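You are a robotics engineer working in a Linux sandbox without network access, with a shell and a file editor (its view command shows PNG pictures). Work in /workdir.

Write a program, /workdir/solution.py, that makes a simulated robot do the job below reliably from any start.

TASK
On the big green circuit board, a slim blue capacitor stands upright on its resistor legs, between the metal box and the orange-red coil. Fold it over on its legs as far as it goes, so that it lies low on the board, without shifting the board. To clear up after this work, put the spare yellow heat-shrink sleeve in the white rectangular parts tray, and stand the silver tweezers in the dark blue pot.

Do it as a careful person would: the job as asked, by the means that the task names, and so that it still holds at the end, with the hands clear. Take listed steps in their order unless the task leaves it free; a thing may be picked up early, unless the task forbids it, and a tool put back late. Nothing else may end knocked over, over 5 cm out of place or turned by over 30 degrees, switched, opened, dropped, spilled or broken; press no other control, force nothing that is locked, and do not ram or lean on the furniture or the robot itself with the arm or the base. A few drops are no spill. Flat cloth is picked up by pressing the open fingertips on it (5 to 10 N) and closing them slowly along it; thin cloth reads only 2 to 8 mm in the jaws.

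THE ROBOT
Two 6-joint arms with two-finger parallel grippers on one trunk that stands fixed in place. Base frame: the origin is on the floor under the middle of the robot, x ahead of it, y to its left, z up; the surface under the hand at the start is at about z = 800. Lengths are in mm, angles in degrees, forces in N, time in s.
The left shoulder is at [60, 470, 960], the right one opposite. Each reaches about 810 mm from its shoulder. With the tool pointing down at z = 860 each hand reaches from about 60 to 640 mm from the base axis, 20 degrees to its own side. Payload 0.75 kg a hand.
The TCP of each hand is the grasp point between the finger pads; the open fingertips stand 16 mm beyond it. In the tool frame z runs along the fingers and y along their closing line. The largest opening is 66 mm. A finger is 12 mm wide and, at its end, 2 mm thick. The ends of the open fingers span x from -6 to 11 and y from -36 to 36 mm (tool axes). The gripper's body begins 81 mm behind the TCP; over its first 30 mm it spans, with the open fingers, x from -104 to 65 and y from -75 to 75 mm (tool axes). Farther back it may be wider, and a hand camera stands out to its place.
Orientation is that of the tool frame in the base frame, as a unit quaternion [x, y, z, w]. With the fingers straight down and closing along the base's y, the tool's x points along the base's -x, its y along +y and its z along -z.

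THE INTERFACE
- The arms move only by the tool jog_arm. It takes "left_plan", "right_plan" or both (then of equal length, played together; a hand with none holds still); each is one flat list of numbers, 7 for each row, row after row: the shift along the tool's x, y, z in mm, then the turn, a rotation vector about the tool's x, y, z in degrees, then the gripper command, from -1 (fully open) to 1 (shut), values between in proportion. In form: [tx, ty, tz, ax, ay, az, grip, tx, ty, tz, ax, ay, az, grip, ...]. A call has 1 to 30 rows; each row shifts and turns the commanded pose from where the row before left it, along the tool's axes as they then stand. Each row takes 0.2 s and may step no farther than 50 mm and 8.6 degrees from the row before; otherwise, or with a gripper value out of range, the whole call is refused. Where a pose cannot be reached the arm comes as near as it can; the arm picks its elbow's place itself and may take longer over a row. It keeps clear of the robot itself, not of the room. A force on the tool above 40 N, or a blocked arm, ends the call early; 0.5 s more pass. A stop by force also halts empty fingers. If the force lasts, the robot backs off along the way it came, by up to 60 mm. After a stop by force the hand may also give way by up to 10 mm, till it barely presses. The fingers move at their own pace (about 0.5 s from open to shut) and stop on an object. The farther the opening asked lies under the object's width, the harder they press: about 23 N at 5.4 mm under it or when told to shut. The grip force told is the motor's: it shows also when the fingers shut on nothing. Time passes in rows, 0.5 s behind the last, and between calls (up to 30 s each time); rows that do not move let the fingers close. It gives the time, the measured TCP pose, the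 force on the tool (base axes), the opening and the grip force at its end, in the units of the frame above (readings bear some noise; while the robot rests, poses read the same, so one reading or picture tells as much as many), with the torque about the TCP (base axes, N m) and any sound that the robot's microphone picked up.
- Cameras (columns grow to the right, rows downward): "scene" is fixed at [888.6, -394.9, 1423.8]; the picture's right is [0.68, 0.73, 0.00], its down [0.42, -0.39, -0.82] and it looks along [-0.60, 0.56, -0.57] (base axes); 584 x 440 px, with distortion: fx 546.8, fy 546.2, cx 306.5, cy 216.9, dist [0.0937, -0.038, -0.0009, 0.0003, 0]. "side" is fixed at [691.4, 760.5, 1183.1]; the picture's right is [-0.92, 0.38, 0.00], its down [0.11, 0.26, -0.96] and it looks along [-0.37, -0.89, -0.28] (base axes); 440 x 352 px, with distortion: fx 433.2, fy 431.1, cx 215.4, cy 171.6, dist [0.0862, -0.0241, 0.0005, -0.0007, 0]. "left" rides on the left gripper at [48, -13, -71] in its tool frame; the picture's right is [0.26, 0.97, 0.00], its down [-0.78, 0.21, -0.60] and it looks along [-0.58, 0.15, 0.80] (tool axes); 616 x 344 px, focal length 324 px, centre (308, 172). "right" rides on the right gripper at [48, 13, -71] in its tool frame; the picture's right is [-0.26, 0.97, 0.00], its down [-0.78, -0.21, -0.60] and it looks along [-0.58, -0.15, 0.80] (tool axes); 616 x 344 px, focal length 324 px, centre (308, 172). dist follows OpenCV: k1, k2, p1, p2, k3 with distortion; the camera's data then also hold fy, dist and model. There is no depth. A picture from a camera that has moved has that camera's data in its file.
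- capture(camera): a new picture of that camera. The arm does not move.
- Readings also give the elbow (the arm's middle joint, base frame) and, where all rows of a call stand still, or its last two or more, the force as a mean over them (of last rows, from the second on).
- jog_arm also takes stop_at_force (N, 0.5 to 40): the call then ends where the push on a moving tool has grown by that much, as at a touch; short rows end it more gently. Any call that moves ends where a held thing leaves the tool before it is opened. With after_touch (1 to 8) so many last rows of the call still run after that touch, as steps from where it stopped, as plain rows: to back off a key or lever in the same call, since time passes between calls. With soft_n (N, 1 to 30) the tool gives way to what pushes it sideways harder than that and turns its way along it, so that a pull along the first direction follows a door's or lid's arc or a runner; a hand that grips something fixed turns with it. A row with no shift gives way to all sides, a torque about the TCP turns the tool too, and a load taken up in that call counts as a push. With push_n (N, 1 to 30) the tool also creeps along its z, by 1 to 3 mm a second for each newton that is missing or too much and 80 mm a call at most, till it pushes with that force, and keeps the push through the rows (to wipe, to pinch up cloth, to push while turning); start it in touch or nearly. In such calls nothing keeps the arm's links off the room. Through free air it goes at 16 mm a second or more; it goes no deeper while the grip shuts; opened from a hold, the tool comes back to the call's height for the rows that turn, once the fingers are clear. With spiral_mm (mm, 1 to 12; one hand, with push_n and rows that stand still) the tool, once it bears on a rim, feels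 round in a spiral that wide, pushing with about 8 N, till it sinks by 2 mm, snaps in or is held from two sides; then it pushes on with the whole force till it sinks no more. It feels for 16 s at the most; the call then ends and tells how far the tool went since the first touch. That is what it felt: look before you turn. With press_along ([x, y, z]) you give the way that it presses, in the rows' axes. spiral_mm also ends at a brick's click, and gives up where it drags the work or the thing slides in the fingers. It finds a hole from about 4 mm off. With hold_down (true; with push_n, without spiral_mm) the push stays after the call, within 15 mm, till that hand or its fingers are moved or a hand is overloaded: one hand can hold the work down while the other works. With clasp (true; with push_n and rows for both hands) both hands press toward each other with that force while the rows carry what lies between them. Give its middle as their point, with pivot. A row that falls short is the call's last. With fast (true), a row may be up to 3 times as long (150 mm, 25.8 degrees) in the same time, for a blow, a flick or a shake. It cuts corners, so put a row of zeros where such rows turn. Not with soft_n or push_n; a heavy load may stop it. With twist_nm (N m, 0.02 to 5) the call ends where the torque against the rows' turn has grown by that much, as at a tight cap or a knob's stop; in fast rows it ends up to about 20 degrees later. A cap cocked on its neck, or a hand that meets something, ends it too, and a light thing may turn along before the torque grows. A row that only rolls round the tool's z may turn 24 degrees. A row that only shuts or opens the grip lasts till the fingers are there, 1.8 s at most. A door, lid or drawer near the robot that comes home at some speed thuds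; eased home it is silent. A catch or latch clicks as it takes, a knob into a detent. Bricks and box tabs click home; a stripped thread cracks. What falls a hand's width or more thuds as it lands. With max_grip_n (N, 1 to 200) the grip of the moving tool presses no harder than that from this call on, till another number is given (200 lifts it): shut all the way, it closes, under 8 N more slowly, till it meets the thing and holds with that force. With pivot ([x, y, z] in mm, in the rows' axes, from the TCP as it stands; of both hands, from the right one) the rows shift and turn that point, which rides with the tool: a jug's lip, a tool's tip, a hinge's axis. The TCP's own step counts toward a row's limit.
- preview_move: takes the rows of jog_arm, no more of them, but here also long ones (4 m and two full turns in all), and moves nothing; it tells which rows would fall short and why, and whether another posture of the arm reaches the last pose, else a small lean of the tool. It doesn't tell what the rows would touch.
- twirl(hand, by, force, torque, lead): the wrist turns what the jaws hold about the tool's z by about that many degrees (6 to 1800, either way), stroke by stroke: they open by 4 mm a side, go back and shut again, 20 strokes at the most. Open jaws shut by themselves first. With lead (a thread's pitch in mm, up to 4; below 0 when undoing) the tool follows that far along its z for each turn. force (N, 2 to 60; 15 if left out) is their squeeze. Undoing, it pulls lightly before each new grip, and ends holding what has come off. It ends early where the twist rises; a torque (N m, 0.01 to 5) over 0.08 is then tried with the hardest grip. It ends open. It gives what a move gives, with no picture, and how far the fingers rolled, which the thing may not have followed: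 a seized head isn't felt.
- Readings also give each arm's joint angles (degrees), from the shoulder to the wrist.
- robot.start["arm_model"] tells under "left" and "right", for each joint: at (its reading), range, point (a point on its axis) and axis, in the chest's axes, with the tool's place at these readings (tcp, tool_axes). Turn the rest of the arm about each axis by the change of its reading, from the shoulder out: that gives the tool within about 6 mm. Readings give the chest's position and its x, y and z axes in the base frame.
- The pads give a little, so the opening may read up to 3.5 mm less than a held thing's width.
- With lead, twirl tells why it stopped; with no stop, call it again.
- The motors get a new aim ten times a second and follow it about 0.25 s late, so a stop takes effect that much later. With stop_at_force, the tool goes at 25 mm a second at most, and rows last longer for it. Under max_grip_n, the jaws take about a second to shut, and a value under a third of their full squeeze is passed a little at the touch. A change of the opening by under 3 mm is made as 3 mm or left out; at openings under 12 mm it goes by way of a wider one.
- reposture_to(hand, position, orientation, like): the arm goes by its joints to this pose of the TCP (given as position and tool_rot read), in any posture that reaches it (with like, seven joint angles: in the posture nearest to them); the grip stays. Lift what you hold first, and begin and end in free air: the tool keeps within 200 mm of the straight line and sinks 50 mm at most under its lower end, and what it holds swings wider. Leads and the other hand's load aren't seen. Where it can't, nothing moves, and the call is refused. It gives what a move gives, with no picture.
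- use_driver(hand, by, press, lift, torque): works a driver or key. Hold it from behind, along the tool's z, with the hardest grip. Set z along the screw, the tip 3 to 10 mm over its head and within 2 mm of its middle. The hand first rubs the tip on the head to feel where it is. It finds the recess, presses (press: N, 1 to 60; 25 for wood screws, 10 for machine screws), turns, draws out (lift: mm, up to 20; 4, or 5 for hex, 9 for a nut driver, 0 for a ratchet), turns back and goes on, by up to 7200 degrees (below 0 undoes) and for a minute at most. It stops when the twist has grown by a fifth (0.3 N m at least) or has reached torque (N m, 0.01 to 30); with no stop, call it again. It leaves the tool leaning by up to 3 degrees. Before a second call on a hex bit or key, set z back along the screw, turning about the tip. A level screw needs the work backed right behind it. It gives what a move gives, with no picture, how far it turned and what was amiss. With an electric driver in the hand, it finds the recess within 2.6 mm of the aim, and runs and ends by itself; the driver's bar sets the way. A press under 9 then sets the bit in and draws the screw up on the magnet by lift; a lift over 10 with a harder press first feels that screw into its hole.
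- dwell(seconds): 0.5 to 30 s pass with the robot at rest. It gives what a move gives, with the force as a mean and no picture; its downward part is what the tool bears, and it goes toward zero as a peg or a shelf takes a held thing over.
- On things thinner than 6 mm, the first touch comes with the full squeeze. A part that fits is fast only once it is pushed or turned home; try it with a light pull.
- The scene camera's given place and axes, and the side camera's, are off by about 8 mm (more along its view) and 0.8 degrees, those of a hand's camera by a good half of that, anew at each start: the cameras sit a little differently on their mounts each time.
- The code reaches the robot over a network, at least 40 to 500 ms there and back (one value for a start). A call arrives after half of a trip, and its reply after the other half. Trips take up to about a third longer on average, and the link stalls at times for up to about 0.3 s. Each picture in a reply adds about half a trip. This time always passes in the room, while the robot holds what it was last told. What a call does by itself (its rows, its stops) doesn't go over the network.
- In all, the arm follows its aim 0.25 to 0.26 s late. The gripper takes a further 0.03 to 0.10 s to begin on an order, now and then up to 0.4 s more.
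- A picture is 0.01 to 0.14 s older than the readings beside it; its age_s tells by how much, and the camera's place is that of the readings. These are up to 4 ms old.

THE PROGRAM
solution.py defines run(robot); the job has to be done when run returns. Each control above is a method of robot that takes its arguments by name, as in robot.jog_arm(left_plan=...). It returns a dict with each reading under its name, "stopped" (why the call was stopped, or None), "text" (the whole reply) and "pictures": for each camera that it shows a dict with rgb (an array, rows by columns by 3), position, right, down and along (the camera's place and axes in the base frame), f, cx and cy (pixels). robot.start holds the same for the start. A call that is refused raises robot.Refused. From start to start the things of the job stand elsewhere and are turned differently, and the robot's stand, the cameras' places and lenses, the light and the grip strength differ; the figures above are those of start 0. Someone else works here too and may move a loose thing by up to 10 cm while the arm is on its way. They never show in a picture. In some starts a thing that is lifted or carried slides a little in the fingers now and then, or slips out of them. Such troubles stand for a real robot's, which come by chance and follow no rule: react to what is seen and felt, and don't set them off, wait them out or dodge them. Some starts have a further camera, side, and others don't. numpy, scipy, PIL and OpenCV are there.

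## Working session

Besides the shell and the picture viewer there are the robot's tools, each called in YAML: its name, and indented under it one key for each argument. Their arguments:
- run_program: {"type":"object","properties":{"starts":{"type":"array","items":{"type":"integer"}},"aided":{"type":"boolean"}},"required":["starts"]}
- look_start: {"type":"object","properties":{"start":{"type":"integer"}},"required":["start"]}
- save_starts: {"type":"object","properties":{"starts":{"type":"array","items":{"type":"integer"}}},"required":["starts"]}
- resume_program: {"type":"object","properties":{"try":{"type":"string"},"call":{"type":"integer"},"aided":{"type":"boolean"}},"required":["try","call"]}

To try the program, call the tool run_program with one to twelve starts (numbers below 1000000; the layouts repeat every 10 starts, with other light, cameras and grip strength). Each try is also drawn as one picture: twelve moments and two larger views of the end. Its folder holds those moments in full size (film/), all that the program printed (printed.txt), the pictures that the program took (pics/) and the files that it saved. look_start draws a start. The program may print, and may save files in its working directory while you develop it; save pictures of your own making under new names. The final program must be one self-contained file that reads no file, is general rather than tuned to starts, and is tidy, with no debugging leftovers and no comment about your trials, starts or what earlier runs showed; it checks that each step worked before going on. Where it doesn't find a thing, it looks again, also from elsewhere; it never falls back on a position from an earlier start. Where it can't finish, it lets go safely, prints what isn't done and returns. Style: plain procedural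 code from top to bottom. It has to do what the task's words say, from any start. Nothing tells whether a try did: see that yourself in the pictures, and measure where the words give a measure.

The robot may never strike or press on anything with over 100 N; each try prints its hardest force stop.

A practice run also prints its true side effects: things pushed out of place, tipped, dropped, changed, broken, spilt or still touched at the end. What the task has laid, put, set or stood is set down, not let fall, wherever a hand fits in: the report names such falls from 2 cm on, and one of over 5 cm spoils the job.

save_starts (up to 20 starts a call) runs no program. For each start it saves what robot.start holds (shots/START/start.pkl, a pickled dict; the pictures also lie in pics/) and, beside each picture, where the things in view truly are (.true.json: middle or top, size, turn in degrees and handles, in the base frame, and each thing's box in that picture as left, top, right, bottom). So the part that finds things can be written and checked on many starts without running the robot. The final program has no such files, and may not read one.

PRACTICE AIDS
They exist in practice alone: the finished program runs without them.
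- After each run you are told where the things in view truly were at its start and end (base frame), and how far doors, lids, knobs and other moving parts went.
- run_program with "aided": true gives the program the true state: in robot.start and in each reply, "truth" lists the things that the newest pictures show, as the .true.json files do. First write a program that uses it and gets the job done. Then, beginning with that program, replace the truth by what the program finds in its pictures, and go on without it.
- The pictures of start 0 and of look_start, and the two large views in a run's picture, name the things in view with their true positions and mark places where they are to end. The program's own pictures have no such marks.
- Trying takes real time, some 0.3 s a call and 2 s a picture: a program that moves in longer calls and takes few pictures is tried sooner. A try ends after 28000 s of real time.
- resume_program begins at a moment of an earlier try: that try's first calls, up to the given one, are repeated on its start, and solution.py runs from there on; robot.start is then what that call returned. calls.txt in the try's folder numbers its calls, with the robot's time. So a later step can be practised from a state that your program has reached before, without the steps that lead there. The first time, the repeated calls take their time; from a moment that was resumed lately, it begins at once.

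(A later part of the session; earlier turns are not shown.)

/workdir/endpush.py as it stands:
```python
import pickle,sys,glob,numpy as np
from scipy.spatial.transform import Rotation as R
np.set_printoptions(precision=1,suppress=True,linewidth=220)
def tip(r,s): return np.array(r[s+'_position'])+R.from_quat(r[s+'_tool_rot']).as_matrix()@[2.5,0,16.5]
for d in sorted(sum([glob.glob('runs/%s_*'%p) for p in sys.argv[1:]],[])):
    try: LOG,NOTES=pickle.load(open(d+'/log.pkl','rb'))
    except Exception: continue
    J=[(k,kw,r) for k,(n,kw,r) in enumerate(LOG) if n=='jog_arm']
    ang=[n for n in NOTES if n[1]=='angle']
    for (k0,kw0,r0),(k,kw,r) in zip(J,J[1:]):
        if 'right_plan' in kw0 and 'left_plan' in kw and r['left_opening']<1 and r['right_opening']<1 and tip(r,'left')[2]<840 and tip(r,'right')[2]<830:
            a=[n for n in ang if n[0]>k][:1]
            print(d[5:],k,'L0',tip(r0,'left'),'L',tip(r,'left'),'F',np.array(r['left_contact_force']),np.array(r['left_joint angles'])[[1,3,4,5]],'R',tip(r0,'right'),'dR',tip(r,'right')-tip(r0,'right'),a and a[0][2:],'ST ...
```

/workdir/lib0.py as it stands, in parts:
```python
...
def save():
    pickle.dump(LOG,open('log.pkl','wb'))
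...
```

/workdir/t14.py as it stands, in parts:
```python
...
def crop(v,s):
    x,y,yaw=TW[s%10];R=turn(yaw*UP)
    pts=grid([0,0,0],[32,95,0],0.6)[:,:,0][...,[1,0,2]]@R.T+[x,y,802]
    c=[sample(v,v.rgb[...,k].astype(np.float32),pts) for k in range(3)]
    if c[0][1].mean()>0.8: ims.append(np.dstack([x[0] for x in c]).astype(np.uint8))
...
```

View /tmp/v.png

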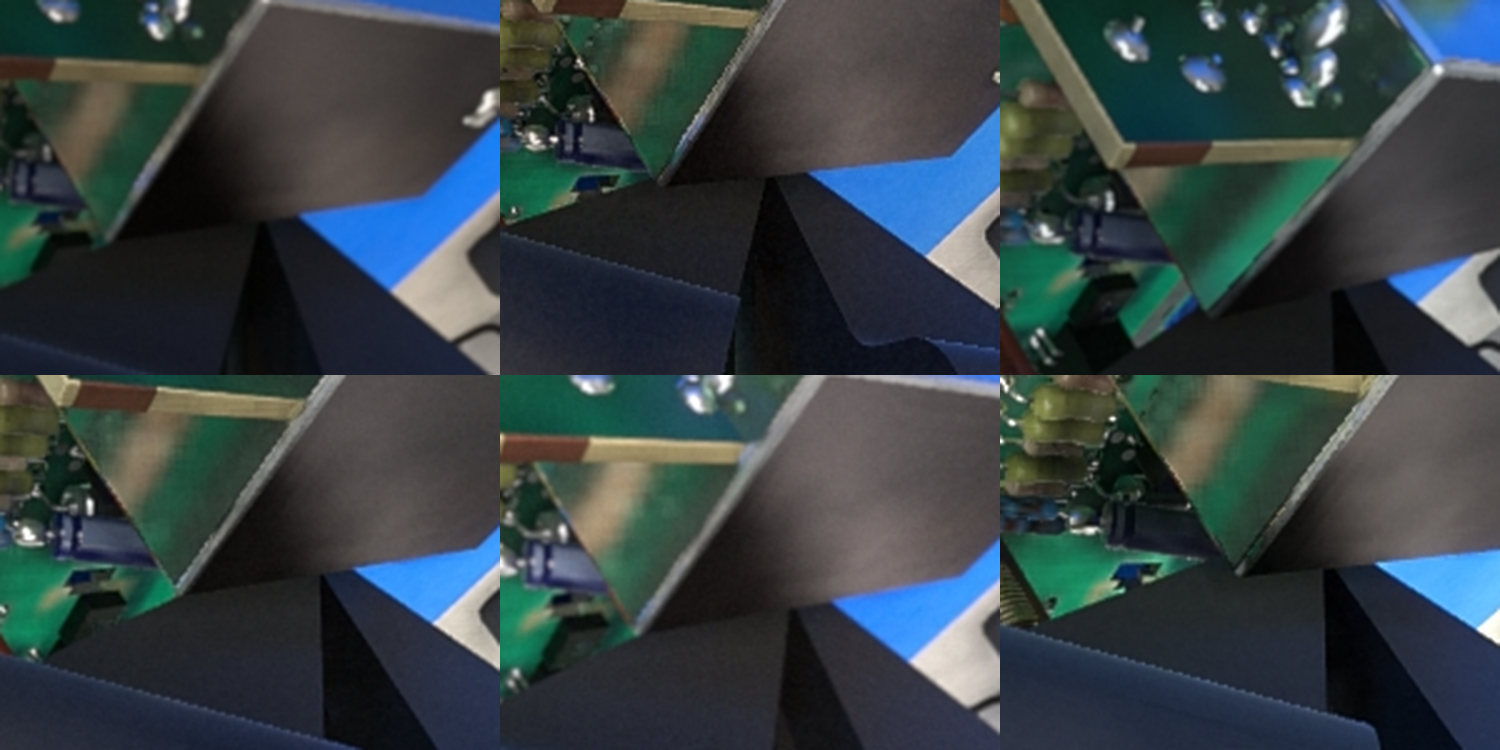

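run_program:
  starts: [520,521,523,524,525,526,528,529,532,557]

```text
start 520: the program ran to its end; ended at 116 s after 52 calls; force stops 0; side effects: audio stack is still touched; picture: runs/077_start520/film.png
truly, at the start (base frame, mm): upright blue capacitor middle [663.0, 161.0, 824.0], turned to -0.0 degrees (shut 0.0, open 68.0); wide heat-shrink sleeve middle [410.0, 270.0, 803.0], turned -90.0 degrees; white parts tray top [380.0, 150.0, 803.0], turned -90.0 degrees; curved tweezers middle [357.0, 31.0, 801.0], turned 173.0 degrees; tool pot middle [443.0, -106.0, 840.0], turned 17.0 degrees; cement resistor middle [362.0, 150.0, 806.0], turned -96.0 degrees; tweezers leaf middle [357.0, 31.0, 805.0], turned to 5.0 degrees (shut 5.0, open 0.0); cement resistor middle [386.0, 150.0, 806.0], turned -82.0 degrees; white parts tray middle [380.0, 150.0, 807.0], turned -90.0 degrees; one-amp ceramic fuse middle [416.0, 166.0, 806.0], turned -90.0 degrees; two-amp ceramic fuse middle [410.0, 136.0, 806.0], turned -70.0 degrees; wide heat-shrink sleeve middle [534.0, -72.0, 805.0], turned -80.0 degrees; thin heat-shrink sleeve middle [538.0, -2.0, 803.0], turned -70.0 degrees; solid-core audio wire middle [581.0, -122.0, 803.0], turned -90.0 degrees; video chip middle [609.0, 172.0, 811.0], turned -90.0 degrees; test cartridge middle [546.0, -240.0, 809.0], turned -90.0 degrees
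truly, at the end (base frame, mm): upright blue capacitor middle [674.0, 161.0, 821.0], turned to 36.6 degrees (shut 0.0, open 68.0); wide heat-shrink sleeve middle [410.0, 270.0, 803.0], turned -90.0 degrees; white parts tray top [380.0, 150.0, 803.0], turned -90.0 degrees; curved tweezers middle [357.0, 31.0, 801.0], turned 173.0 degrees; tool pot middle [443.0, -106.0, 840.0], turned 17.0 degrees; channel switch middle [726.0, 160.0, 810.0], slid to 0.0 (shut 0.0, open 5.0); hue trimmer wheel middle [658.0, 99.0, 810.0], turned to -0.0 degrees (shut -130.0, open 130.0); processor chip middle [599.0, 8.0, 811.0], turned -90.0 degrees; console circuit board middle [642.0, 79.0, 819.0], turned -90.0 degrees; board power switch middle [611.0, -44.0, 816.0], slid to 0.1 (shut 0.0, open 6.0); phase trimmer wheel middle [636.0, 100.0, 810.0], turned to -0.0 degrees (shut -130.0, open 130.0); video chip middle [609.0, 172.0, 811.0], turned -90.0 degrees; wide heat-shrink sleeve middle [534.0, -72.0, 805.0], turned -80.0 degrees; ram one memory chip middle [668.0, 65.0, 811.0], turned -90.0 degrees; ram two memory chip middle [649.0, 66.0, 811.0], turned -90.0 degrees; reset button middle [648.0, -44.0, 814.0], slid to -0.0 (shut 0.0, open 2.0)
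truly, parts that move: upright blue capacitor turns from 0 (shut) to 68 (open) degrees: -0 at the start, -0 to 36.6 on the way, 36.6 at the end; tweezers leaf turns from 5 (shut) to 0 (open) degrees: 5 at the start, 5 to 5 on the way, 5 at the end; phase trimmer wheel turns from -130 (shut) to 130 (open) degrees: -0 at the start, -0 to -0 on the way, -0 at the end; hue trimmer wheel turns from -130 (shut) to 130 (open) degrees: -0 at the start, -0 to -0 on the way, -0 at the end; channel switch slides from 0 (shut) to 5 (open) mm: 0 at the start, 0 to 0 on the way, 0 at the end; board power switch slides from 0 (shut) to 6 (open) mm: 0 at the start, 0 to 0.1 on the way, 0.1 at the end; reset button slides from 0 (shut) to 2 (open) mm: -0 at the start, -0 to -0 on the way, -0 at the end
ROLL 15.0 R 51.0 ERR [-0.5 -2.6  0.2] end [11.6 -6.1 16.2] F [ 26.1 -13.9  16.5] q [ 27.6  57.3  45.8 -12.2  35.3 -36.8] hold [-1.7  0.7  2.1] [-2.2  0.5  2. ] lean 34 44.0

start 521: the program ran to its end; ended at 131 s after 52 calls; force stops 0; side effects: main board is still touched; audio stack is still touched; picture: runs/077_start521/film.png
truly, at the start (base frame, mm): upright blue capacitor middle [663.0, 161.0, 824.0], turned to -0.0 degrees (shut 0.0, open 68.0); wide heat-shrink sleeve middle [410.0, 270.0, 803.0], turned -90.0 degrees; white parts tray top [380.0, 150.0, 803.0], turned -90.0 degrees; curved tweezers middle [336.0, 26.0, 801.0], turned -164.0 degrees; tool pot middle [374.0, -86.0, 840.0], turned -68.0 degrees; tweezers leaf middle [335.0, 26.0, 805.0], turned to 5.0 degrees (shut 5.0, open 0.0); cement resistor middle [362.0, 150.0, 806.0], turned -96.0 degrees; cement resistor middle [386.0, 150.0, 806.0], turned -82.0 degrees; white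 parts tray middle [380.0, 150.0, 807.0], turned -90.0 degrees; one-amp ceramic fuse middle [416.0, 166.0, 806.0], turned -90.0 degrees; two-amp ceramic fuse middle [410.0, 136.0, 806.0], turned -70.0 degrees; wide heat-shrink sleeve middle [534.0, -72.0, 805.0], turned -80.0 degrees; thin heat-shrink sleeve middle [538.0, -2.0, 803.0], turned -70.0 degrees; solid-core audio wire middle [581.0, -122.0, 803.0], turned -90.0 degrees; processor chip middle [600.0, 8.0, 811.0], turned -90.0 degrees; flux brush middle [559.0, 395.0, 807.0], turned -28.0 degrees
truly, at the end (base frame, mm): upright blue capacitor middle [680.0, 161.0, 813.0], turned to 68.0 degrees (shut 0.0, open 68.0); wide heat-shrink sleeve middle [410.0, 270.0, 803.0], turned -90.0 degrees; curved tweezers middle [336.0, 26.0, 801.0], turned -164.0 degrees; tool pot middle [374.0, -86.0, 840.0], turned -68.0 degrees; channel switch middle [726.0, 160.0, 810.0], slid to 0.0 (shut 0.0, open 5.0); hue trimmer wheel middle [658.0, 99.0, 810.0], turned to -0.0 degrees (shut -130.0, open 130.0); console circuit board middle [642.0, 78.0, 819.0], turned -90.0 degrees; video chip middle [609.0, 172.0, 811.0], turned -90.0 degrees; phase trimmer wheel middle [636.0, 99.0, 810.0], turned to -0.0 degrees (shut -130.0, open 130.0); processor chip middle [599.0, 8.0, 811.0], turned -90.0 degrees; ram one memory chip middle [668.0, 64.0, 811.0], turned -90.0 degrees; ram two memory chip middle [649.0, 65.0, 811.0], turned -90.0 degrees; bus buffer chip middle [629.0, 69.0, 811.0], turned -90.0 degrees; reset button middle [648.0, -45.0, 814.0], slid to -0.0 (shut 0.0, open 2.0); wide heat-shrink sleeve middle [534.0, -72.0, 805.0], turned -80.0 degrees; blue bench mat middle [675.0, 20.0, 801.0], turned -90.0 degrees
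truly, parts that move: upright blue capacitor turns from 0 (shut) to 68 (open) degrees: -0 at the start, -0 to 68 on the way, 68 at the end; tweezers leaf turns from 5 (shut) to 0 (open) degrees: 5 at the start, 5 to 5 on the way, 5 at the end; phase trimmer wheel turns from -130 (shut) to 130 (open) degrees: -0 at the start, -0 to -0 on the way, -0 at the end; hue trimmer wheel turns from -130 (shut) to 130 (open) degrees: -0 at the start, -0 to -0 on the way, -0 at the end; channel switch slides from 0 (shut) to 5 (open) mm: 0 at the start, 0 to 0 on the way, 0 at the end; board power switch slides from 0 (shut) to 6 (open) mm: 0 at the start, 0 to 0 on the way, 0 at the end; reset button slides from 0 (shut) to 2 (open) mm: -0 at the start, -0 to -0 on the way, -0 at the end
ROLL 15.0 R 51.0 ERR [-1.4  2.4  1. ] end [-1.  -2.6 -2. ] F [-7.6  4.1 14.7] q [ 28.2  59.6  44.6 -15.2  39.2 -36.3] hold [-3.2 -2.8  4.3] [-3.5 -3.3  4.1] lean 40 51.0

start 523: the program ran to its end; ended at 115 s after 53 calls; force stops 0; side effects: main board is still touched; audio stack is still touched; picture: runs/077_start523/film.png
truly, at the start (base frame, mm): upright blue capacitor middle [663.0, 161.0, 824.0], turned to -0.0 degrees (shut 0.0, open 68.0); wide heat-shrink sleeve middle [410.0, 270.0, 803.0], turned -90.0 degrees; white parts tray top [380.0, 150.0, 803.0], turned -90.0 degrees; curved tweezers middle [302.0, 24.0, 801.0], turned -131.0 degrees; tool pot middle [424.0, 44.0, 840.0], turned 168.0 degrees; tweezers leaf middle [302.0, 24.0, 805.0], turned to 5.0 degrees (shut 5.0, open 0.0); cement resistor middle [362.0, 150.0, 806.0], turned -96.0 degrees; cement resistor middle [386.0, 150.0, 806.0], turned -82.0 degrees; white parts tray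 middle [380.0, 150.0, 807.0], turned -90.0 degrees; two-amp ceramic fuse middle [410.0, 136.0, 806.0], turned -70.0 degrees; one-amp ceramic fuse middle [416.0, 166.0, 806.0], turned -90.0 degrees; wide heat-shrink sleeve middle [534.0, -72.0, 805.0], turned -80.0 degrees; thin heat-shrink sleeve middle [538.0, -2.0, 803.0], turned -70.0 degrees; processor chip middle [600.0, 8.0, 811.0], turned -90.0 degrees; solid-core audio wire middle [581.0, -122.0, 803.0], turned -90.0 degrees; board power switch middle [612.0, -44.0, 816.0], slid to 0.0 (shut 0.0, open 6.0)
truly, at the end (base frame, mm): upright blue capacitor middle [680.0, 161.0, 813.0], turned to 68.0 degrees (shut 0.0, open 68.0); wide heat-shrink sleeve middle [410.0, 270.0, 803.0], turned -90.0 degrees; white parts tray top [380.0, 150.0, 803.0], turned -90.0 degrees; curved tweezers middle [302.0, 24.0, 801.0], turned -131.0 degrees; tool pot middle [424.0, 44.0, 840.0], turned 168.0 degrees; channel switch middle [726.0, 160.0, 810.0], slid to 0.0 (shut 0.0, open 5.0); hue trimmer wheel middle [658.0, 99.0, 810.0], turned to 0.0 degrees (shut -130.0, open 130.0); console circuit board middle [642.0, 79.0, 819.0], turned -90.0 degrees; video chip middle [608.0, 172.0, 811.0], turned -90.0 degrees; phase trimmer wheel middle [636.0, 100.0, 810.0], turned to 0.0 degrees (shut -130.0, open 130.0); processor chip middle [599.0, 8.0, 811.0], turned -90.0 degrees; board power switch middle [611.0, -44.0, 816.0], slid to 0.0 (shut 0.0, open 6.0); ram one memory chip middle [668.0, 65.0, 811.0], turned -90.0 degrees; ram two memory chip middle [648.0, 65.0, 811.0], turned -90.0 degrees; bus buffer chip middle [629.0, 69.0, 811.0], turned -90.0 degrees; reset button middle [648.0, -44.0, 814.0], slid to -0.0 (shut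 0.0, open 2.0)
truly, parts that move: upright blue capacitor turns from 0 (shut) to 68 (open) degrees: -0 at the start, -0 to 68 on the way, 68 at the end; tweezers leaf turns from 5 (shut) to 0 (open) degrees: 5 at the start, 5 to 5 on the way, 5 at the end; board power switch slides from 0 (shut) to 6 (open) mm: 0 at the start, 0 to 0 on the way, 0 at the end; phase trimmer wheel turns from -130 (shut) to 130 (open) degrees: -0 at the start, -0 to -0 on the way, 0 at the end; hue trimmer wheel turns from -130 (shut) to 130 (open) degrees: -0 at the start, -0 to -0 on the way, 0 at the end; channel switch slides from 0 (shut) to 5 (open) mm: 0 at the start, 0 to 0 on the way, 0 at the end; reset button slides from 0 (shut) to 2 (open) mm: -0 at the start, -0 to -0 on the way, -0 at the end
ROLL 15.0 R 51.0 ERR [-0.2  2.8  0.3] end [ 1.7  0.2 -3.7] F [ 2.9 -1.8 11.7] q [ 28.6  59.1  45.8 -17.6  37.8 -31.8] hold [-3.4  0.8  2.4] [-3.9  0.3  2.3] lean 38 53.0

start 524: the program ran to its end; ended at 119 s after 53 calls; force stops 1, the hardest at 40 N; side effects: audio stack is still touched; picture: runs/077_start524/film.png
truly, at the start (base frame, mm): upright blue capacitor middle [663.0, 211.0, 824.0], turned to -0.0 degrees (shut 0.0, open 68.0); wide heat-shrink sleeve middle [410.0, 320.0, 803.0], turned -90.0 degrees; white parts tray top [380.0, 200.0, 803.0], turned -90.0 degrees; curved tweezers middle [363.0, 93.0, 801.0], turned 153.0 degrees; tool pot middle [357.0, -18.0, 840.0], turned 47.0 degrees; tweezers leaf middle [363.0, 93.0, 805.0], turned to 5.0 degrees (shut 5.0, open 0.0); cement resistor middle [362.0, 200.0, 806.0], turned -96.0 degrees; two-amp ceramic fuse middle [410.0, 186.0, 806.0], turned -70.0 degrees; cement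 resistor middle [386.0, 200.0, 806.0], turned -82.0 degrees; white parts tray middle [380.0, 200.0, 807.0], turned -90.0 degrees; one-amp ceramic fuse middle [416.0, 216.0, 806.0], turned -90.0 degrees; wide heat-shrink sleeve middle [534.0, -22.0, 805.0], turned -80.0 degrees; thin heat-shrink sleeve middle [538.0, 48.0, 803.0], turned -70.0 degrees; solid-core audio wire middle [581.0, -72.0, 803.0], turned -90.0 degrees; test cartridge middle [546.0, -190.0, 809.0], turned -90.0 degrees; processor chip middle [600.0, 58.0, 811.0], turned -90.0 degrees
truly, at the end (base frame, mm): upright blue capacitor middle [680.0, 211.0, 813.0], turned to 68.0 degrees (shut 0.0, open 68.0); wide heat-shrink sleeve middle [410.0, 320.0, 803.0], turned -90.0 degrees; white parts tray top [380.0, 200.0, 803.0], turned -90.0 degrees; curved tweezers middle [363.0, 93.0, 801.0], turned 153.0 degrees; tool pot middle [357.0, -18.0, 840.0], turned 47.0 degrees; channel switch middle [726.0, 210.0, 810.0], slid to 0.0 (shut 0.0, open 5.0); hue trimmer wheel middle [658.0, 149.0, 810.0], turned to -0.0 degrees (shut -130.0, open 130.0); console circuit board middle [643.0, 129.0, 819.0], turned -90.0 degrees; video chip middle [609.0, 222.0, 811.0], turned -90.0 degrees; phase trimmer wheel middle [636.0, 149.0, 810.0], turned to -0.0 degrees (shut -130.0, open 130.0); processor chip middle [599.0, 58.0, 811.0], turned -90.0 degrees; board power switch middle [612.0, 6.0, 816.0], slid to 0.1 (shut 0.0, open 6.0); ram one memory chip middle [669.0, 115.0, 811.0], turned -90.0 degrees; thin heat-shrink sleeve middle [538.0, 48.0, 803.0], turned -70.0 degrees; ram two memory chip middle [649.0, 115.0, 811.0], turned -90.0 degrees; reset button middle [649.0, 6.0, 814.0], slid to -0.0 (shut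 0.0, open 2.0)
truly, parts that move: upright blue capacitor turns from 0 (shut) to 68 (open) degrees: -0 at the start, -0 to 68 on the way, 68 at the end; tweezers leaf turns from 5 (shut) to 0 (open) degrees: 5 at the start, 5 to 5 on the way, 5 at the end; phase trimmer wheel turns from -130 (shut) to 130 (open) degrees: -0 at the start, -0 to -0 on the way, -0 at the end; hue trimmer wheel turns from -130 (shut) to 130 (open) degrees: -0 at the start, -0 to -0 on the way, -0 at the end; board power switch slides from 0 (shut) to 6 (open) mm: 0 at the start, 0 to 0.1 on the way, 0.1 at the end; channel switch slides from 0 (shut) to 5 (open) mm: 0 at the start, 0 to 0 on the way, 0 at the end; reset button slides from 0 (shut) to 2 (open) mm: -0 at the start, -0 to -0 on the way, -0 at the end
ROLL 15.0 R 51.0 ERR [-1.3  2.7  1. ] end [ 2.2 -0.8 -3.4] F [19.4 -8.4 12.1] q [ 23.5  56.7  46.1  -5.6  44.1 -47.8] hold [-2.5 -1.6  4.2] [-2.5 -1.8  3.9] lean 44 38.0
51 STOP right stopped in row 11 (right hand): the force on the tool passed its limit

start 525: the program ran to its end; ended at 131 s after 52 calls; force stops 0; side effects: main board is still touched; audio stack is still touched; picture: runs/077_start525/film.png
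truly, at the start (base frame, mm): upright blue capacitor middle [663.0, 161.0, 824.0], turned to -0.0 degrees (shut 0.0, open 68.0); wide heat-shrink sleeve middle [410.0, 270.0, 803.0], turned -90.0 degrees; white parts tray top [380.0, 150.0, 803.0], turned -90.0 degrees; curved tweezers middle [361.0, -8.0, 801.0], turned 171.0 degrees; tool pot middle [328.0, -119.0, 840.0], turned -137.0 degrees; tweezers leaf middle [362.0, -8.0, 805.0], turned to 5.0 degrees (shut 5.0, open 0.0); cement resistor middle [362.0, 150.0, 806.0], turned -96.0 degrees; cement resistor middle [386.0, 150.0, 806.0], turned -82.0 degrees; white parts tray middle [380.0, 150.0, 807.0], turned -90.0 degrees; one-amp ceramic fuse middle [416.0, 166.0, 806.0], turned -90.0 degrees; two-amp ceramic fuse middle [410.0, 136.0, 806.0], turned -70.0 degrees; wide heat-shrink sleeve middle [534.0, -72.0, 805.0], turned -80.0 degrees; thin heat-shrink sleeve middle [538.0, -2.0, 803.0], turned -70.0 degrees; solid-core audio wire middle [581.0, -122.0, 803.0], turned -90.0 degrees; test cartridge middle [546.0, -240.0, 809.0], turned -90.0 degrees; board power switch middle [612.0, -44.0, 816.0], slid to 0.0 (shut 0.0, open 6.0)
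truly, at the end (base frame, mm): upright blue capacitor middle [677.0, 161.0, 818.0], turned to 49.4 degrees (shut 0.0, open 68.0); wide heat-shrink sleeve middle [410.0, 270.0, 803.0], turned -90.0 degrees; white parts tray top [380.0, 150.0, 803.0], turned -90.0 degrees; curved tweezers middle [361.0, -8.0, 801.0], turned 171.0 degrees; tool pot middle [328.0, -119.0, 840.0], turned -137.0 degrees; channel switch middle [726.0, 160.0, 810.0], slid to 0.1 (shut 0.0, open 5.0); hue trimmer wheel middle [658.0, 99.0, 810.0], turned to -0.0 degrees (shut -130.0, open 130.0); console circuit board middle [642.0, 79.0, 819.0], turned -90.0 degrees; phase trimmer wheel middle [636.0, 99.0, 810.0], turned to -0.0 degrees (shut -130.0, open 130.0); video chip middle [609.0, 172.0, 811.0], turned -90.0 degrees; ram one memory chip middle [668.0, 65.0, 811.0], turned -90.0 degrees; ram two memory chip middle [649.0, 65.0, 811.0], turned -90.0 degrees; processor chip middle [599.0, 8.0, 811.0], turned -90.0 degrees; bus buffer chip middle [629.0, 69.0, 811.0], turned -90.0 degrees; board power switch middle [611.0, -44.0, 816.0], slid to 0.1 (shut 0.0, open 6.0); reset button middle [648.0, -44.0, 814.0], slid to -0.0 (shut 0.0, open 2.0)
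truly, parts that move: upright blue capacitor turns from 0 (shut) to 68 (open) degrees: -0 at the start, -0 to 49.4 on the way, 49.4 at the end; tweezers leaf turns from 5 (shut) to 0 (open) degrees: 5 at the start, 5 to 5 on the way, 5 at the end; board power switch slides from 0 (shut) to 6 (open) mm: 0 at the start, 0 to 0.1 on the way, 0.1 at the end; phase trimmer wheel turns from -130 (shut) to 130 (open) degrees: -0 at the start, -0 to -0 on the way, -0 at the end; hue trimmer wheel turns from -130 (shut) to 130 (open) degrees: -0 at the start, -0 to -0 on the way, -0 at the end; channel switch slides from 0 (shut) to 5 (open) mm: 0 at the start, 0 to 0.1 on the way, 0.1 at the end; reset button slides from 0 (shut) to 2 (open) mm: -0 at the start, -0 to -0 on the way, -0 at the end
ROLL 15.0 R 51.0 ERR [ 1.5 -2.7 -0.3] end [ -3.4 -15.5  -8.3] F [ 1.9 -2.3 11. ] q [ 30.   62.8  39.6 -16.7  41.5 -38.9] hold [-1.1 -1.5  1.5] [-1.5 -1.7  1.3] lean 38 50.0

start 526: the program ran to its end; ended at 124 s after 52 calls; force stops 0; side effects: main board is still touched; audio stack is still touched; picture: runs/077_start526/film.png
truly, at the start (base frame, mm): upright blue capacitor middle [663.0, 161.0, 824.0], turned to -0.0 degrees (shut 0.0, open 68.0); wide heat-shrink sleeve middle [410.0, 270.0, 803.0], turned -90.0 degrees; white parts tray top [380.0, 150.0, 803.0], turned -90.0 degrees; curved tweezers middle [347.0, -11.0, 801.0], turned -104.0 degrees; tool pot middle [388.0, -204.0, 840.0], turned 53.0 degrees; tweezers leaf middle [347.0, -11.0, 805.0], turned to 5.0 degrees (shut 5.0, open 0.0); cement resistor middle [362.0, 150.0, 806.0], turned -96.0 degrees; cement resistor middle [386.0, 150.0, 806.0], turned -82.0 degrees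; white parts tray middle [380.0, 150.0, 807.0], turned -90.0 degrees; one-amp ceramic fuse middle [416.0, 166.0, 806.0], turned -90.0 degrees; two-amp ceramic fuse middle [410.0, 136.0, 806.0], turned -70.0 degrees; wide heat-shrink sleeve middle [534.0, -72.0, 805.0], turned -80.0 degrees; thin heat-shrink sleeve middle [538.0, -2.0, 803.0], turned -70.0 degrees; solid-core audio wire middle [580.0, -122.0, 803.0], turned -90.0 degrees; test cartridge middle [546.0, -240.0, 809.0], turned -90.0 degrees; board power switch middle [612.0, -44.0, 816.0], slid to 0.0 (shut 0.0, open 6.0)
truly, at the end (base frame, mm): upright blue capacitor middle [680.0, 161.0, 813.0], turned to 68.0 degrees (shut 0.0, open 68.0); wide heat-shrink sleeve middle [410.0, 270.0, 803.0], turned -90.0 degrees; white parts tray top [380.0, 150.0, 803.0], turned -90.0 degrees; curved tweezers middle [347.0, -11.0, 801.0], turned -104.0 degrees; tool pot middle [388.0, -204.0, 840.0], turned 53.0 degrees; hue trimmer wheel middle [658.0, 99.0, 810.0], turned to 0.0 degrees (shut -130.0, open 130.0); console circuit board middle [642.0, 79.0, 819.0], turned -90.0 degrees; video chip middle [609.0, 172.0, 811.0], turned -90.0 degrees; processor chip middle [599.0, 8.0, 811.0], turned -90.0 degrees; phase trimmer wheel middle [636.0, 99.0, 810.0], turned to 0.0 degrees (shut -130.0, open 130.0); board power switch middle [611.0, -44.0, 816.0], slid to 0.0 (shut 0.0, open 6.0); ram one memory chip middle [668.0, 64.0, 811.0], turned -90.0 degrees; ram two memory chip middle [649.0, 65.0, 811.0], turned -90.0 degrees; reset button middle [648.0, -44.0, 814.0], slid to -0.0 (shut 0.0, open 2.0); bus buffer chip middle [629.0, 69.0, 811.0], turned -90.0 degrees; wide heat-shrink sleeve middle [534.0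, -72.0, 805.0], turned -80.0 degrees
truly, parts that move: upright blue capacitor turns from 0 (shut) to 68 (open) degrees: -0 at the start, -0 to 68 on the way, 68 at the end; tweezers leaf turns from 5 (shut) to 0 (open) degrees: 5 at the start, 5 to 5 on the way, 5 at the end; board power switch slides from 0 (shut) to 6 (open) mm: 0 at the start, 0 to 0 on the way, 0 at the end; phase trimmer wheel turns from -130 (shut) to 130 (open) degrees: -0 at the start, -0 to -0 on the way, 0 at the end; hue trimmer wheel turns from -130 (shut) to 130 (open) degrees: -0 at the start, -0 to -0 on the way, 0 at the end; channel switch slides from 0 (shut) to 5 (open) mm: 0 at the start, 0 to 0 on the way, 0 at the end; reset button slides from 0 (shut) to 2 (open) mm: -0 at the start, -0 to -0 on the way, -0 at the end
ROLL 15.0 R 51.0 ERR [1.3 2.1 0.9] end [ 4.   1.7 -0.9] F [ 21.1 -11.   15.3] q [ 28.6  58.8  46.6 -17.9  35.8 -39.4] hold [-2.7 -2.1  4.9] [-3.  -2.5  4.6] lean 40 52.0

start 528: the program ran to its end; ended at 129 s after 52 calls; force stops 0; side effects: audio stack is still touched; picture: runs/077_start528/film.png
truly, at the start (base frame, mm): upright blue capacitor middle [663.0, 161.0, 824.0], turned to -0.0 degrees (shut 0.0, open 68.0); wide heat-shrink sleeve middle [410.0, 270.0, 803.0], turned -90.0 degrees; white parts tray top [380.0, 150.0, 803.0], turned -90.0 degrees; curved tweezers middle [316.0, 3.0, 801.0], turned -100.0 degrees; tool pot middle [438.0, -191.0, 840.0], turned -26.0 degrees; tweezers leaf middle [316.0, 3.0, 805.0], turned to 5.0 degrees (shut 5.0, open 0.0); cement resistor middle [362.0, 150.0, 806.0], turned -96.0 degrees; cement resistor middle [386.0, 150.0, 806.0], turned -82.0 degrees; white parts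 tray middle [380.0, 150.0, 807.0], turned -90.0 degrees; two-amp ceramic fuse middle [410.0, 136.0, 806.0], turned -70.0 degrees; one-amp ceramic fuse middle [416.0, 166.0, 806.0], turned -90.0 degrees; wide heat-shrink sleeve middle [534.0, -72.0, 805.0], turned -80.0 degrees; thin heat-shrink sleeve middle [538.0, -2.0, 803.0], turned -70.0 degrees; solid-core audio wire middle [580.0, -122.0, 803.0], turned -90.0 degrees; test cartridge middle [546.0, -240.0, 809.0], turned -90.0 degrees; video chip middle [609.0, 172.0, 811.0], turned -90.0 degrees
truly, at the end (base frame, mm): upright blue capacitor middle [681.0, 161.0, 813.0], turned to 68.0 degrees (shut 0.0, open 68.0); wide heat-shrink sleeve middle [410.0, 270.0, 803.0], turned -90.0 degrees; white parts tray top [380.0, 150.0, 803.0], turned -90.0 degrees; curved tweezers middle [316.0, 3.0, 801.0], turned -100.0 degrees; tool pot middle [438.0, -191.0, 840.0], turned -26.0 degrees; channel switch middle [727.0, 160.0, 810.0], slid to 0.0 (shut 0.0, open 5.0); hue trimmer wheel middle [659.0, 99.0, 810.0], turned to -0.0 degrees (shut -130.0, open 130.0); console circuit board middle [643.0, 79.0, 819.0], turned -90.0 degrees; phase trimmer wheel middle [637.0, 99.0, 810.0], turned to -0.0 degrees (shut -130.0, open 130.0); video chip middle [610.0, 172.0, 811.0], turned -90.0 degrees; processor chip middle [600.0, 8.0, 811.0], turned -90.0 degrees; board power switch middle [612.0, -44.0, 816.0], slid to 0.1 (shut 0.0, open 6.0); ram one memory chip middle [669.0, 65.0, 811.0], turned -90.0 degrees; thin heat-shrink sleeve middle [538.0, -2.0, 803.0], turned -70.0 degrees; ram two memory chip middle [650.0, 65.0, 811.0], turned -90.0 degrees; bus buffer chip middle [630.0, 69.0, 811.0], turned -90.0 degrees
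truly, parts that move: upright blue capacitor turns from 0 (shut) to 68 (open) degrees: -0 at the start, -0 to 68 on the way, 68 at the end; tweezers leaf turns from 5 (shut) to 0 (open) degrees: 5 at the start, 5 to 5 on the way, 5 at the end; phase trimmer wheel turns from -130 (shut) to 130 (open) degrees: -0 at the start, -0 to -0 on the way, -0 at the end; hue trimmer wheel turns from -130 (shut) to 130 (open) degrees: -0 at the start, -0 to -0 on the way, -0 at the end; channel switch slides from 0 (shut) to 5 (open) mm: 0 at the start, 0 to 0 on the way, 0 at the end; board power switch slides from 0 (shut) to 6 (open) mm: 0 at the start, 0 to 0.1 on the way, 0.1 at the end; reset button slides from 0 (shut) to 2 (open) mm: -0 at the start, -0 to -0 on the way, -0 at the end
ROLL 15.0 R 51.0 ERR [-1.4 -2.2 -0.6] end [ 0.9 -5.7 -0.6] F [-13.9   6.7  13.6] q [ 28.5  59.4  45.  -15.6  37.4 -40.2] hold [0.5 1.9 4. ] [0.2 1.3 4. ] lean 40 49.0

start 529: the program ran to its end; ended at 114 s after 52 calls; force stops 0; side effects: main board is still touched; audio stack is still touched; picture: runs/077_start529/film.png
truly, at the start (base frame, mm): upright blue capacitor middle [663.0, 161.0, 824.0], turned to -0.0 degrees (shut 0.0, open 68.0); wide heat-shrink sleeve middle [410.0, 270.0, 803.0], turned -90.0 degrees; white parts tray top [380.0, 150.0, 803.0], turned -90.0 degrees; curved tweezers middle [471.0, 101.0, 801.0], turned -95.0 degrees; tool pot middle [434.0, -123.0, 840.0], turned 92.0 degrees; one-amp ceramic fuse middle [416.0, 166.0, 806.0], turned -90.0 degrees; flux brush middle [559.0, 395.0, 807.0], turned -28.0 degrees; cement resistor middle [386.0, 150.0, 806.0], turned -82.0 degrees; cement resistor middle [362.0, 150.0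, 806.0], turned -96.0 degrees; white parts tray middle [380.0, 150.0, 807.0], turned -90.0 degrees; two-amp ceramic fuse middle [410.0, 136.0, 806.0], turned -70.0 degrees; tweezers leaf middle [471.0, 101.0, 805.0], turned to 5.0 degrees (shut 5.0, open 0.0); wide heat-shrink sleeve middle [534.0, -72.0, 805.0], turned -80.0 degrees; video chip middle [609.0, 172.0, 811.0], turned -90.0 degrees; solvent dish middle [650.0, 435.0, 815.0], turned -90.0 degrees; thin heat-shrink sleeve middle [538.0, -2.0, 803.0], turned -70.0 degrees
truly, at the end (base frame, mm): upright blue capacitor middle [680.0, 161.0, 813.0], turned to 68.0 degrees (shut 0.0, open 68.0); wide heat-shrink sleeve middle [410.0, 270.0, 803.0], turned -90.0 degrees; white parts tray top [380.0, 150.0, 803.0], turned -90.0 degrees; curved tweezers middle [471.0, 101.0, 801.0], turned -95.0 degrees; tool pot middle [434.0, -123.0, 840.0], turned 92.0 degrees; channel switch middle [726.0, 160.0, 810.0], slid to 0.0 (shut 0.0, open 5.0); hue trimmer wheel middle [658.0, 99.0, 810.0], turned to -0.0 degrees (shut -130.0, open 130.0); console circuit board middle [643.0, 79.0, 819.0], turned -90.0 degrees; processor chip middle [599.0, 8.0, 811.0], turned -90.0 degrees; video chip middle [609.0, 172.0, 811.0], turned -90.0 degrees; phase trimmer wheel middle [636.0, 100.0, 810.0], turned to -0.0 degrees (shut -130.0, open 130.0); board power switch middle [612.0, -44.0, 816.0], slid to 0.1 (shut 0.0, open 6.0); thin heat-shrink sleeve middle [538.0, -2.0, 803.0], turned -70.0 degrees; ram one memory chip middle [669.0, 65.0, 811.0], turned -90.0 degrees; ram two memory chip middle [649.0, 65.0, 811.0], turned -90.0 degrees; reset button middle [649.0, -44.0, 814.0], slid to -0.0 (shut 0.0, open 2.0)
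truly, parts that move: upright blue capacitor turns from 0 (shut) to 68 (open) degrees: -0 at the start, -0 to 68 on the way, 68 at the end; tweezers leaf turns from 5 (shut) to 0 (open) degrees: 5 at the start, 5 to 5 on the way, 5 at the end; phase trimmer wheel turns from -130 (shut) to 130 (open) degrees: -0 at the start, -0 to -0 on the way, -0 at the end; hue trimmer wheel turns from -130 (shut) to 130 (open) degrees: -0 at the start, -0 to -0 on the way, -0 at the end; board power switch slides from 0 (shut) to 6 (open) mm: 0 at the start, 0 to 0.1 on the way, 0.1 at the end; channel switch slides from 0 (shut) to 5 (open) mm: 0 at the start, 0 to 0 on the way, 0 at the end; reset button slides from 0 (shut) to 2 (open) mm: -0 at the start, -0 to -0 on the way, -0 at the end
ROLL 15.0 R 51.0 ERR [-0.2 -2.5 -1.1] end [ 5.3  1.2 -2.3] F [ 3.3  0.4 15.3] q [ 28.2  59.   46.1 -17.   36.3 -35.2] hold [-1.4 -0.3  5. ] [-2.1 -0.9  4.7] lean 40 51.0

start 532: the program ran to its end; ended at 129 s after 53 calls; force stops 0; side effects: main board is still touched; audio stack is still touched; picture: runs/077_start532/film.png
truly, at the start (base frame, mm): upright blue capacitor middle [663.0, 111.0, 824.0], turned to -0.0 degrees (shut 0.0, open 68.0); wide heat-shrink sleeve middle [410.0, 220.0, 803.0], turned -90.0 degrees; white parts tray top [380.0, 100.0, 803.0], turned -90.0 degrees; curved tweezers middle [403.0, -45.0, 801.0], turned 18.0 degrees; tool pot middle [406.0, -245.0, 840.0], turned -177.0 degrees; cement resistor middle [362.0, 100.0, 806.0], turned -96.0 degrees; cement resistor middle [386.0, 100.0, 806.0], turned -82.0 degrees; white parts tray middle [380.0, 100.0, 807.0], turned -90.0 degrees; one-amp ceramic fuse middle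 [416.0, 116.0, 806.0], turned -90.0 degrees; two-amp ceramic fuse middle [410.0, 86.0, 806.0], turned -70.0 degrees; tweezers leaf middle [404.0, -45.0, 805.0], turned to 5.0 degrees (shut 5.0, open 0.0); wide heat-shrink sleeve middle [534.0, -122.0, 805.0], turned -80.0 degrees; thin heat-shrink sleeve middle [538.0, -52.0, 803.0], turned -70.0 degrees; video chip middle [609.0, 122.0, 811.0], turned -90.0 degrees; solid-core audio wire middle [580.0, -172.0, 803.0], turned -90.0 degrees; flux brush middle [559.0, 345.0, 807.0], turned -28.0 degrees
truly, at the end (base frame, mm): upright blue capacitor middle [680.0, 111.0, 813.0], turned to 68.0 degrees (shut 0.0, open 68.0); wide heat-shrink sleeve middle [410.0, 220.0, 803.0], turned -90.0 degrees; white parts tray top [380.0, 100.0, 803.0], turned -90.0 degrees; curved tweezers middle [403.0, -45.0, 801.0], turned 18.0 degrees; tool pot middle [406.0, -245.0, 840.0], turned -177.0 degrees; channel switch middle [726.0, 110.0, 810.0], slid to 0.0 (shut 0.0, open 5.0); hue trimmer wheel middle [658.0, 49.0, 810.0], turned to -0.0 degrees (shut -130.0, open 130.0); console circuit board middle [642.0, 29.0, 819.0], turned -90.0 degrees; video chip middle [609.0, 122.0, 811.0], turned -90.0 degrees; phase trimmer wheel middle [636.0, 49.0, 810.0], turned to -0.0 degrees (shut -130.0, open 130.0); processor chip middle [599.0, -42.0, 811.0], turned -90.0 degrees; board power switch middle [611.0, -94.0, 816.0], slid to 0.0 (shut 0.0, open 6.0); ram one memory chip middle [668.0, 15.0, 811.0], turned -90.0 degrees; ram two memory chip middle [649.0, 15.0, 811.0], turned -90.0 degrees; bus buffer chip middle [629.0, 19.0, 811.0], turned -90.0 degrees; wide heat-shrink sleeve middle [534.0, -122.0, 805.0], turned -80.0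 degrees
truly, parts that move: upright blue capacitor turns from 0 (shut) to 68 (open) degrees: -0 at the start, -0 to 68 on the way, 68 at the end; tweezers leaf turns from 5 (shut) to 0 (open) degrees: 5 at the start, 5 to 5 on the way, 5 at the end; phase trimmer wheel turns from -130 (shut) to 130 (open) degrees: -0 at the start, -0 to -0 on the way, -0 at the end; hue trimmer wheel turns from -130 (shut) to 130 (open) degrees: -0 at the start, -0 to -0 on the way, -0 at the end; channel switch slides from 0 (shut) to 5 (open) mm: 0 at the start, 0 to 0 on the way, 0 at the end; board power switch slides from 0 (shut) to 6 (open) mm: 0 at the start, 0 to 0.1 on the way, 0 at the end; reset button slides from 0 (shut) to 2 (open) mm: -0 at the start, -0 to -0 on the way, -0 at the end
ROLL 15.0 R 51.0 ERR [1.1 2.4 0.4] end [ 2.6 -1.  -2.4] F [ 22.6 -15.3  14.3] q [ 32.8  64.6  37.2 -20.9  36.5 -34.4] hold [-2.8 -1.   1.9] [-3.2 -1.4  1.7] lean 26 49.0

start 557: the program ran to its end; ended at 128 s after 53 calls; force stops 0; side effects: main board is still touched; audio stack is still touched; picture: runs/077_start557/film.png
truly, at the start (base frame, mm): upright blue capacitor middle [663.0, 111.0, 824.0], turned to -0.0 degrees (shut 0.0, open 68.0); wide heat-shrink sleeve middle [410.0, 220.0, 803.0], turned -90.0 degrees; white parts tray top [380.0, 100.0, 803.0], turned -90.0 degrees; curved tweezers middle [299.0, 35.0, 801.0], turned 91.0 degrees; tool pot middle [348.0, -247.0, 840.0], turned 53.0 degrees; cement resistor middle [362.0, 100.0, 806.0], turned -96.0 degrees; one-amp ceramic fuse middle [416.0, 116.0, 806.0], turned -90.0 degrees; cement resistor middle [386.0, 100.0, 806.0], turned -82.0 degrees; white parts tray middle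 [380.0, 100.0, 807.0], turned -90.0 degrees; two-amp ceramic fuse middle [410.0, 86.0, 806.0], turned -70.0 degrees; tweezers leaf middle [299.0, 35.0, 805.0], turned to 5.0 degrees (shut 5.0, open 0.0); flux brush middle [559.0, 345.0, 807.0], turned -28.0 degrees; video chip middle [609.0, 122.0, 811.0], turned -90.0 degrees; thin heat-shrink sleeve middle [538.0, -52.0, 803.0], turned -70.0 degrees; wide heat-shrink sleeve middle [534.0, -122.0, 805.0], turned -80.0 degrees; phase trimmer wheel middle [636.0, 50.0, 810.0], turned to -0.0 degrees (shut -130.0, open 130.0)
truly, at the end (base frame, mm): upright blue capacitor middle [680.0, 111.0, 813.0], turned to 68.0 degrees (shut 0.0, open 68.0); wide heat-shrink sleeve middle [410.0, 220.0, 803.0], turned -90.0 degrees; white parts tray top [380.0, 100.0, 803.0], turned -90.0 degrees; curved tweezers middle [299.0, 35.0, 801.0], turned 91.0 degrees; tool pot middle [348.0, -247.0, 840.0], turned 53.0 degrees; hue trimmer wheel middle [658.0, 49.0, 810.0], turned to -0.0 degrees (shut -130.0, open 130.0); console circuit board middle [643.0, 29.0, 819.0], turned -90.0 degrees; video chip middle [609.0, 122.0, 811.0], turned -90.0 degrees; phase trimmer wheel middle [636.0, 50.0, 810.0], turned to -0.0 degrees (shut -130.0, open 130.0); processor chip middle [599.0, -42.0, 811.0], turned -90.0 degrees; board power switch middle [612.0, -94.0, 816.0], slid to 0.0 (shut 0.0, open 6.0); ram one memory chip middle [669.0, 15.0, 811.0], turned -90.0 degrees; thin heat-shrink sleeve middle [538.0, -52.0, 803.0], turned -70.0 degrees; ram two memory chip middle [649.0, 15.0, 811.0], turned -90.0 degrees; bus buffer chip middle [629.0, 19.0, 811.0], turned -90.0 degrees; reset button middle [649.0, -94.0, 814.0], slid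 to -0.0 (shut 0.0, open 2.0)
truly, parts that move: upright blue capacitor turns from 0 (shut) to 68 (open) degrees: -0 at the start, -0 to 68 on the way, 68 at the end; tweezers leaf turns from 5 (shut) to 0 (open) degrees: 5 at the start, 5 to 5 on the way, 5 at the end; phase trimmer wheel turns from -130 (shut) to 130 (open) degrees: -0 at the start, -0 to -0 on the way, -0 at the end; hue trimmer wheel turns from -130 (shut) to 130 (open) degrees: -0 at the start, -0 to -0 on the way, -0 at the end; board power switch slides from 0 (shut) to 6 (open) mm: 0 at the start, 0 to 0 on the way, 0 at the end; channel switch slides from 0 (shut) to 5 (open) mm: 0 at the start, 0 to 0 on the way, 0 at the end; reset button slides from 0 (shut) to 2 (open) mm: -0 at the start, -0 to -0 on the way, -0 at the end
ROLL 15.0 R 51.0 ERR [ 0.2 -2.8 -1.5] end [ 2.6 -2.8 -2.6] F [ 20.5 -16.4  14.9] q [ 34.4  65.2  36.1 -24.7  37.1 -32.5] hold [ 0.2 -0.6  2.4] [-0.2 -1.1  2.2] lean 30 51.0
```

```bash
cd /workdir && python - <<'E'
from PIL import Image
import glob
W=Image.new('RGB',(1400,700))
for i,r in enumerate((520,525)):
    f=sorted(glob.glob(f'runs/077_start{r}/pics/*_left.png'))[-1]
    W.paste(Image.open(f).convert('RGB').crop((190,20,430,260)).resize((700,700),Image.LANCZOS),(i*700,0))
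W.save('/tmp/v.png')
E
python endpush.py 075 076 077
```

```text
075_start522 50 L0 [654.7 113.8 847.3] L [697.9 111.7 818. ] F [ 9.1 -7.2 13. ] [ 64.8  36.  -18.1  39.3] R [580.4 -35.3 813.7] dR [-0.3 -0.1 -0.1] [] 
075_start527 49 L0 [651.4 109.4 840.7] L [691.4 100.2 818.9] F [-2.6  2.2 15.8] [ 64.7  36.4 -22.1  39. ] R [582.6 -48.4 808. ] dR [-0.5 -0.5 -0.3] [] 
075_start532 76 L0 [656.6 114.9 847.5] L [697.2 111.  817.4] F [-11.3   8.   14.3] [ 65.   35.5 -18.2  39.9] R [581.4 -40.9 813.1] dR [-0.6 -0.7 -0.2] [] 
075_start537 49 L0 [650.4 110.  847. ] L [694.9 101.9 823.7] F [ 2.4 -1.5 11.8] [ 64.7  35.6 -20.3  39.1] R [579.9 -45.8 808.1] dR [-0.5 -0.6 -0.2] [] 
075_start542 49 L0 [654.2 115.6 844.3] L [697.5 110.3 819.7] F [ 16.3 -11.7  16.1] [ 65.1  34.9 -17.6  40. ] R [579.9 -39.1 813.2] dR [-0.3 -0.2 -0.2] [] 
075_start547 49 L0 [655.  105.4 851.5] L [690.4  88.7 820.9] F [-8.4  6.  -0.5] [ 65.6  34.8 -21.6  38.6] R [580.1 -49.5 808.2] dR [-0.6 -0.3 -0. ] [] STOP
075_start552 51 L0 [650.1 114.  852. ] L [692.3 111.9 817.1] F [ 0.1  1.6 13.4] [ 64.1  36.9 -17.4  40.3] R [576.3 -36.4 813.7] dR [-0.4 -0.2 -0.1] [] 
075_start557 49 L0 [648.9 109.5 844.4] L [689.3 102.1 818.3] F [-2.5  1.3 11. ] [ 65.2  34.7 -19.7  41.7] R [580.5 -47.2 807.9] dR [-0.7 -0.3 -0.1] [] 
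076_start522 50 L0 [653.7 113.1 842.5] L [705.7 111.  821.5] F [-13.9   9.7  15.3] [ 65.4  35.5 -22.1  37.1] R [579.7 -37.3 813.5] dR [-0.7 -0.5 -0.2] [] 
076_start527 49 L0 [652.2 107.4 841.8] L [698.9 100.7 822.1] F [ 6.3 -4.6 13.7] [ 65.   36.6 -24.9  36.7] R [583.  -48.3 808.2] dR [-0.4 -0.5 -0.1] [] 
076_start537 49 L0 [650.2 109.3 852.2] L [701.3 101.5 822.6] F [ 7.6 -5.6 14.4] [ 65.5  35.9 -27.2  36.8] R [580.1 -43.9 808. ] dR [-0.2 -0.2 -0.2] [] 
076_start542 49 L0 [655.1 114.  845.6] L [706.7 111.  820.8] F [-7.4  4.6 17.6] [ 65.4  35.8 -22.3  36.5] R [577.8 -40.3 812.8] dR [-0.6 -0.8  0.2] [] 
076_start547 49 L0 [651.  108.1 846.5] L [701.4  98.8 823.5] F [ 21.  -14.3  14.4] [ 65.5  35.7 -25.1  36.3] R [581.8 -48.7 808. ] dR [-0.5 -0.7 -0.1] [] 
076_start552 51 L0 [654.7 113.6 849.7] L [698.7 109.2 818.8] F [-18.4  12.4  16.1] [ 64.7  36.6 -20.2  38. ] R [577.5 -39.3 812.9] dR [-0.3 -0.7 -0.2] [] 
077_start521 48 L0 [651.3 171.6 846.5] L [701.7 168.6 816.6] F [-7.6  4.1 14.7] [ 59.6  44.7 -15.2  39.2] R [585.8  -9.6 807.7] dR [-0.3 -0.4 -0.2] [] 
077_start523 49 L0 [651.2 169.8 851.1] L [702.6 167.2 819.3] F [ 2.9 -1.8 11.7] [ 59.1  45.8 -17.5  37.7] R [574.1  15.  815.3] dR [-0.5 -0.4 -0.1] [] 
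077_start524 49 L0 [651.2 213.1 858.1] L [702.1 208.5 827.7] F [19.4 -8.4 12.1] [56.7 46.1 -5.7 44.1] R [582.7  42.2 808. ] dR [ 0.  -0.1 -0.2] [] 
077_start525 48 L0 [656.4 164.5 844.5] L [700.1 149.6 810.3] F [ 1.9 -2.3 11. ] [ 62.8  39.5 -16.6  41.5] R [577.3   6.5 810.6] dR [-0.4 -0.3 -0.2] [] 
077_start526 48 L0 [654.4 167.  848.1] L [705.6 164.8 822.2] F [ 21.1 -11.   15.3] [ 58.8  46.5 -17.8  35.8] R [587.7  -5.8 812.2] dR [-0.3 -0.3 -0.3] [] 
077_start528 48 L0 [654.7 164.  850.6] L [704.2 162.  821.5] F [-13.9   6.7  13.6] [ 59.4  44.8 -15.6  37.5] R [584.5   2.6 806.2] dR [-0.3 -0.6 -0. ] [] 
077_start529 48 L0 [652.3 162.7 849. ] L [706.4 167.9 820.6] F [ 3.3  0.4 15.3] [ 59.1  46.  -16.9  36.4] R [583.8   0.5 810.6] dR [-0.7 -0.6 -0.3] [] 
077_start532 49 L0 [655.1 116.5 850.1] L [703.2 111.6 820.2] F [ 22.6 -15.3  14.3] [ 64.6  37.1 -21.   36.4] R [577.6 -40.7 812.8] dR [-0.4 -0.4 -0.2] [] 
077_start557 49 L0 [651.5 106.7 848.2] L [699.2 100.8 822.1] F [ 20.5 -16.4  14.9] [ 65.4  35.8 -24.7  37.4] R [581.8 -45.8 808. ] dR [-0.4 -0.5 -0.2] [] 
```

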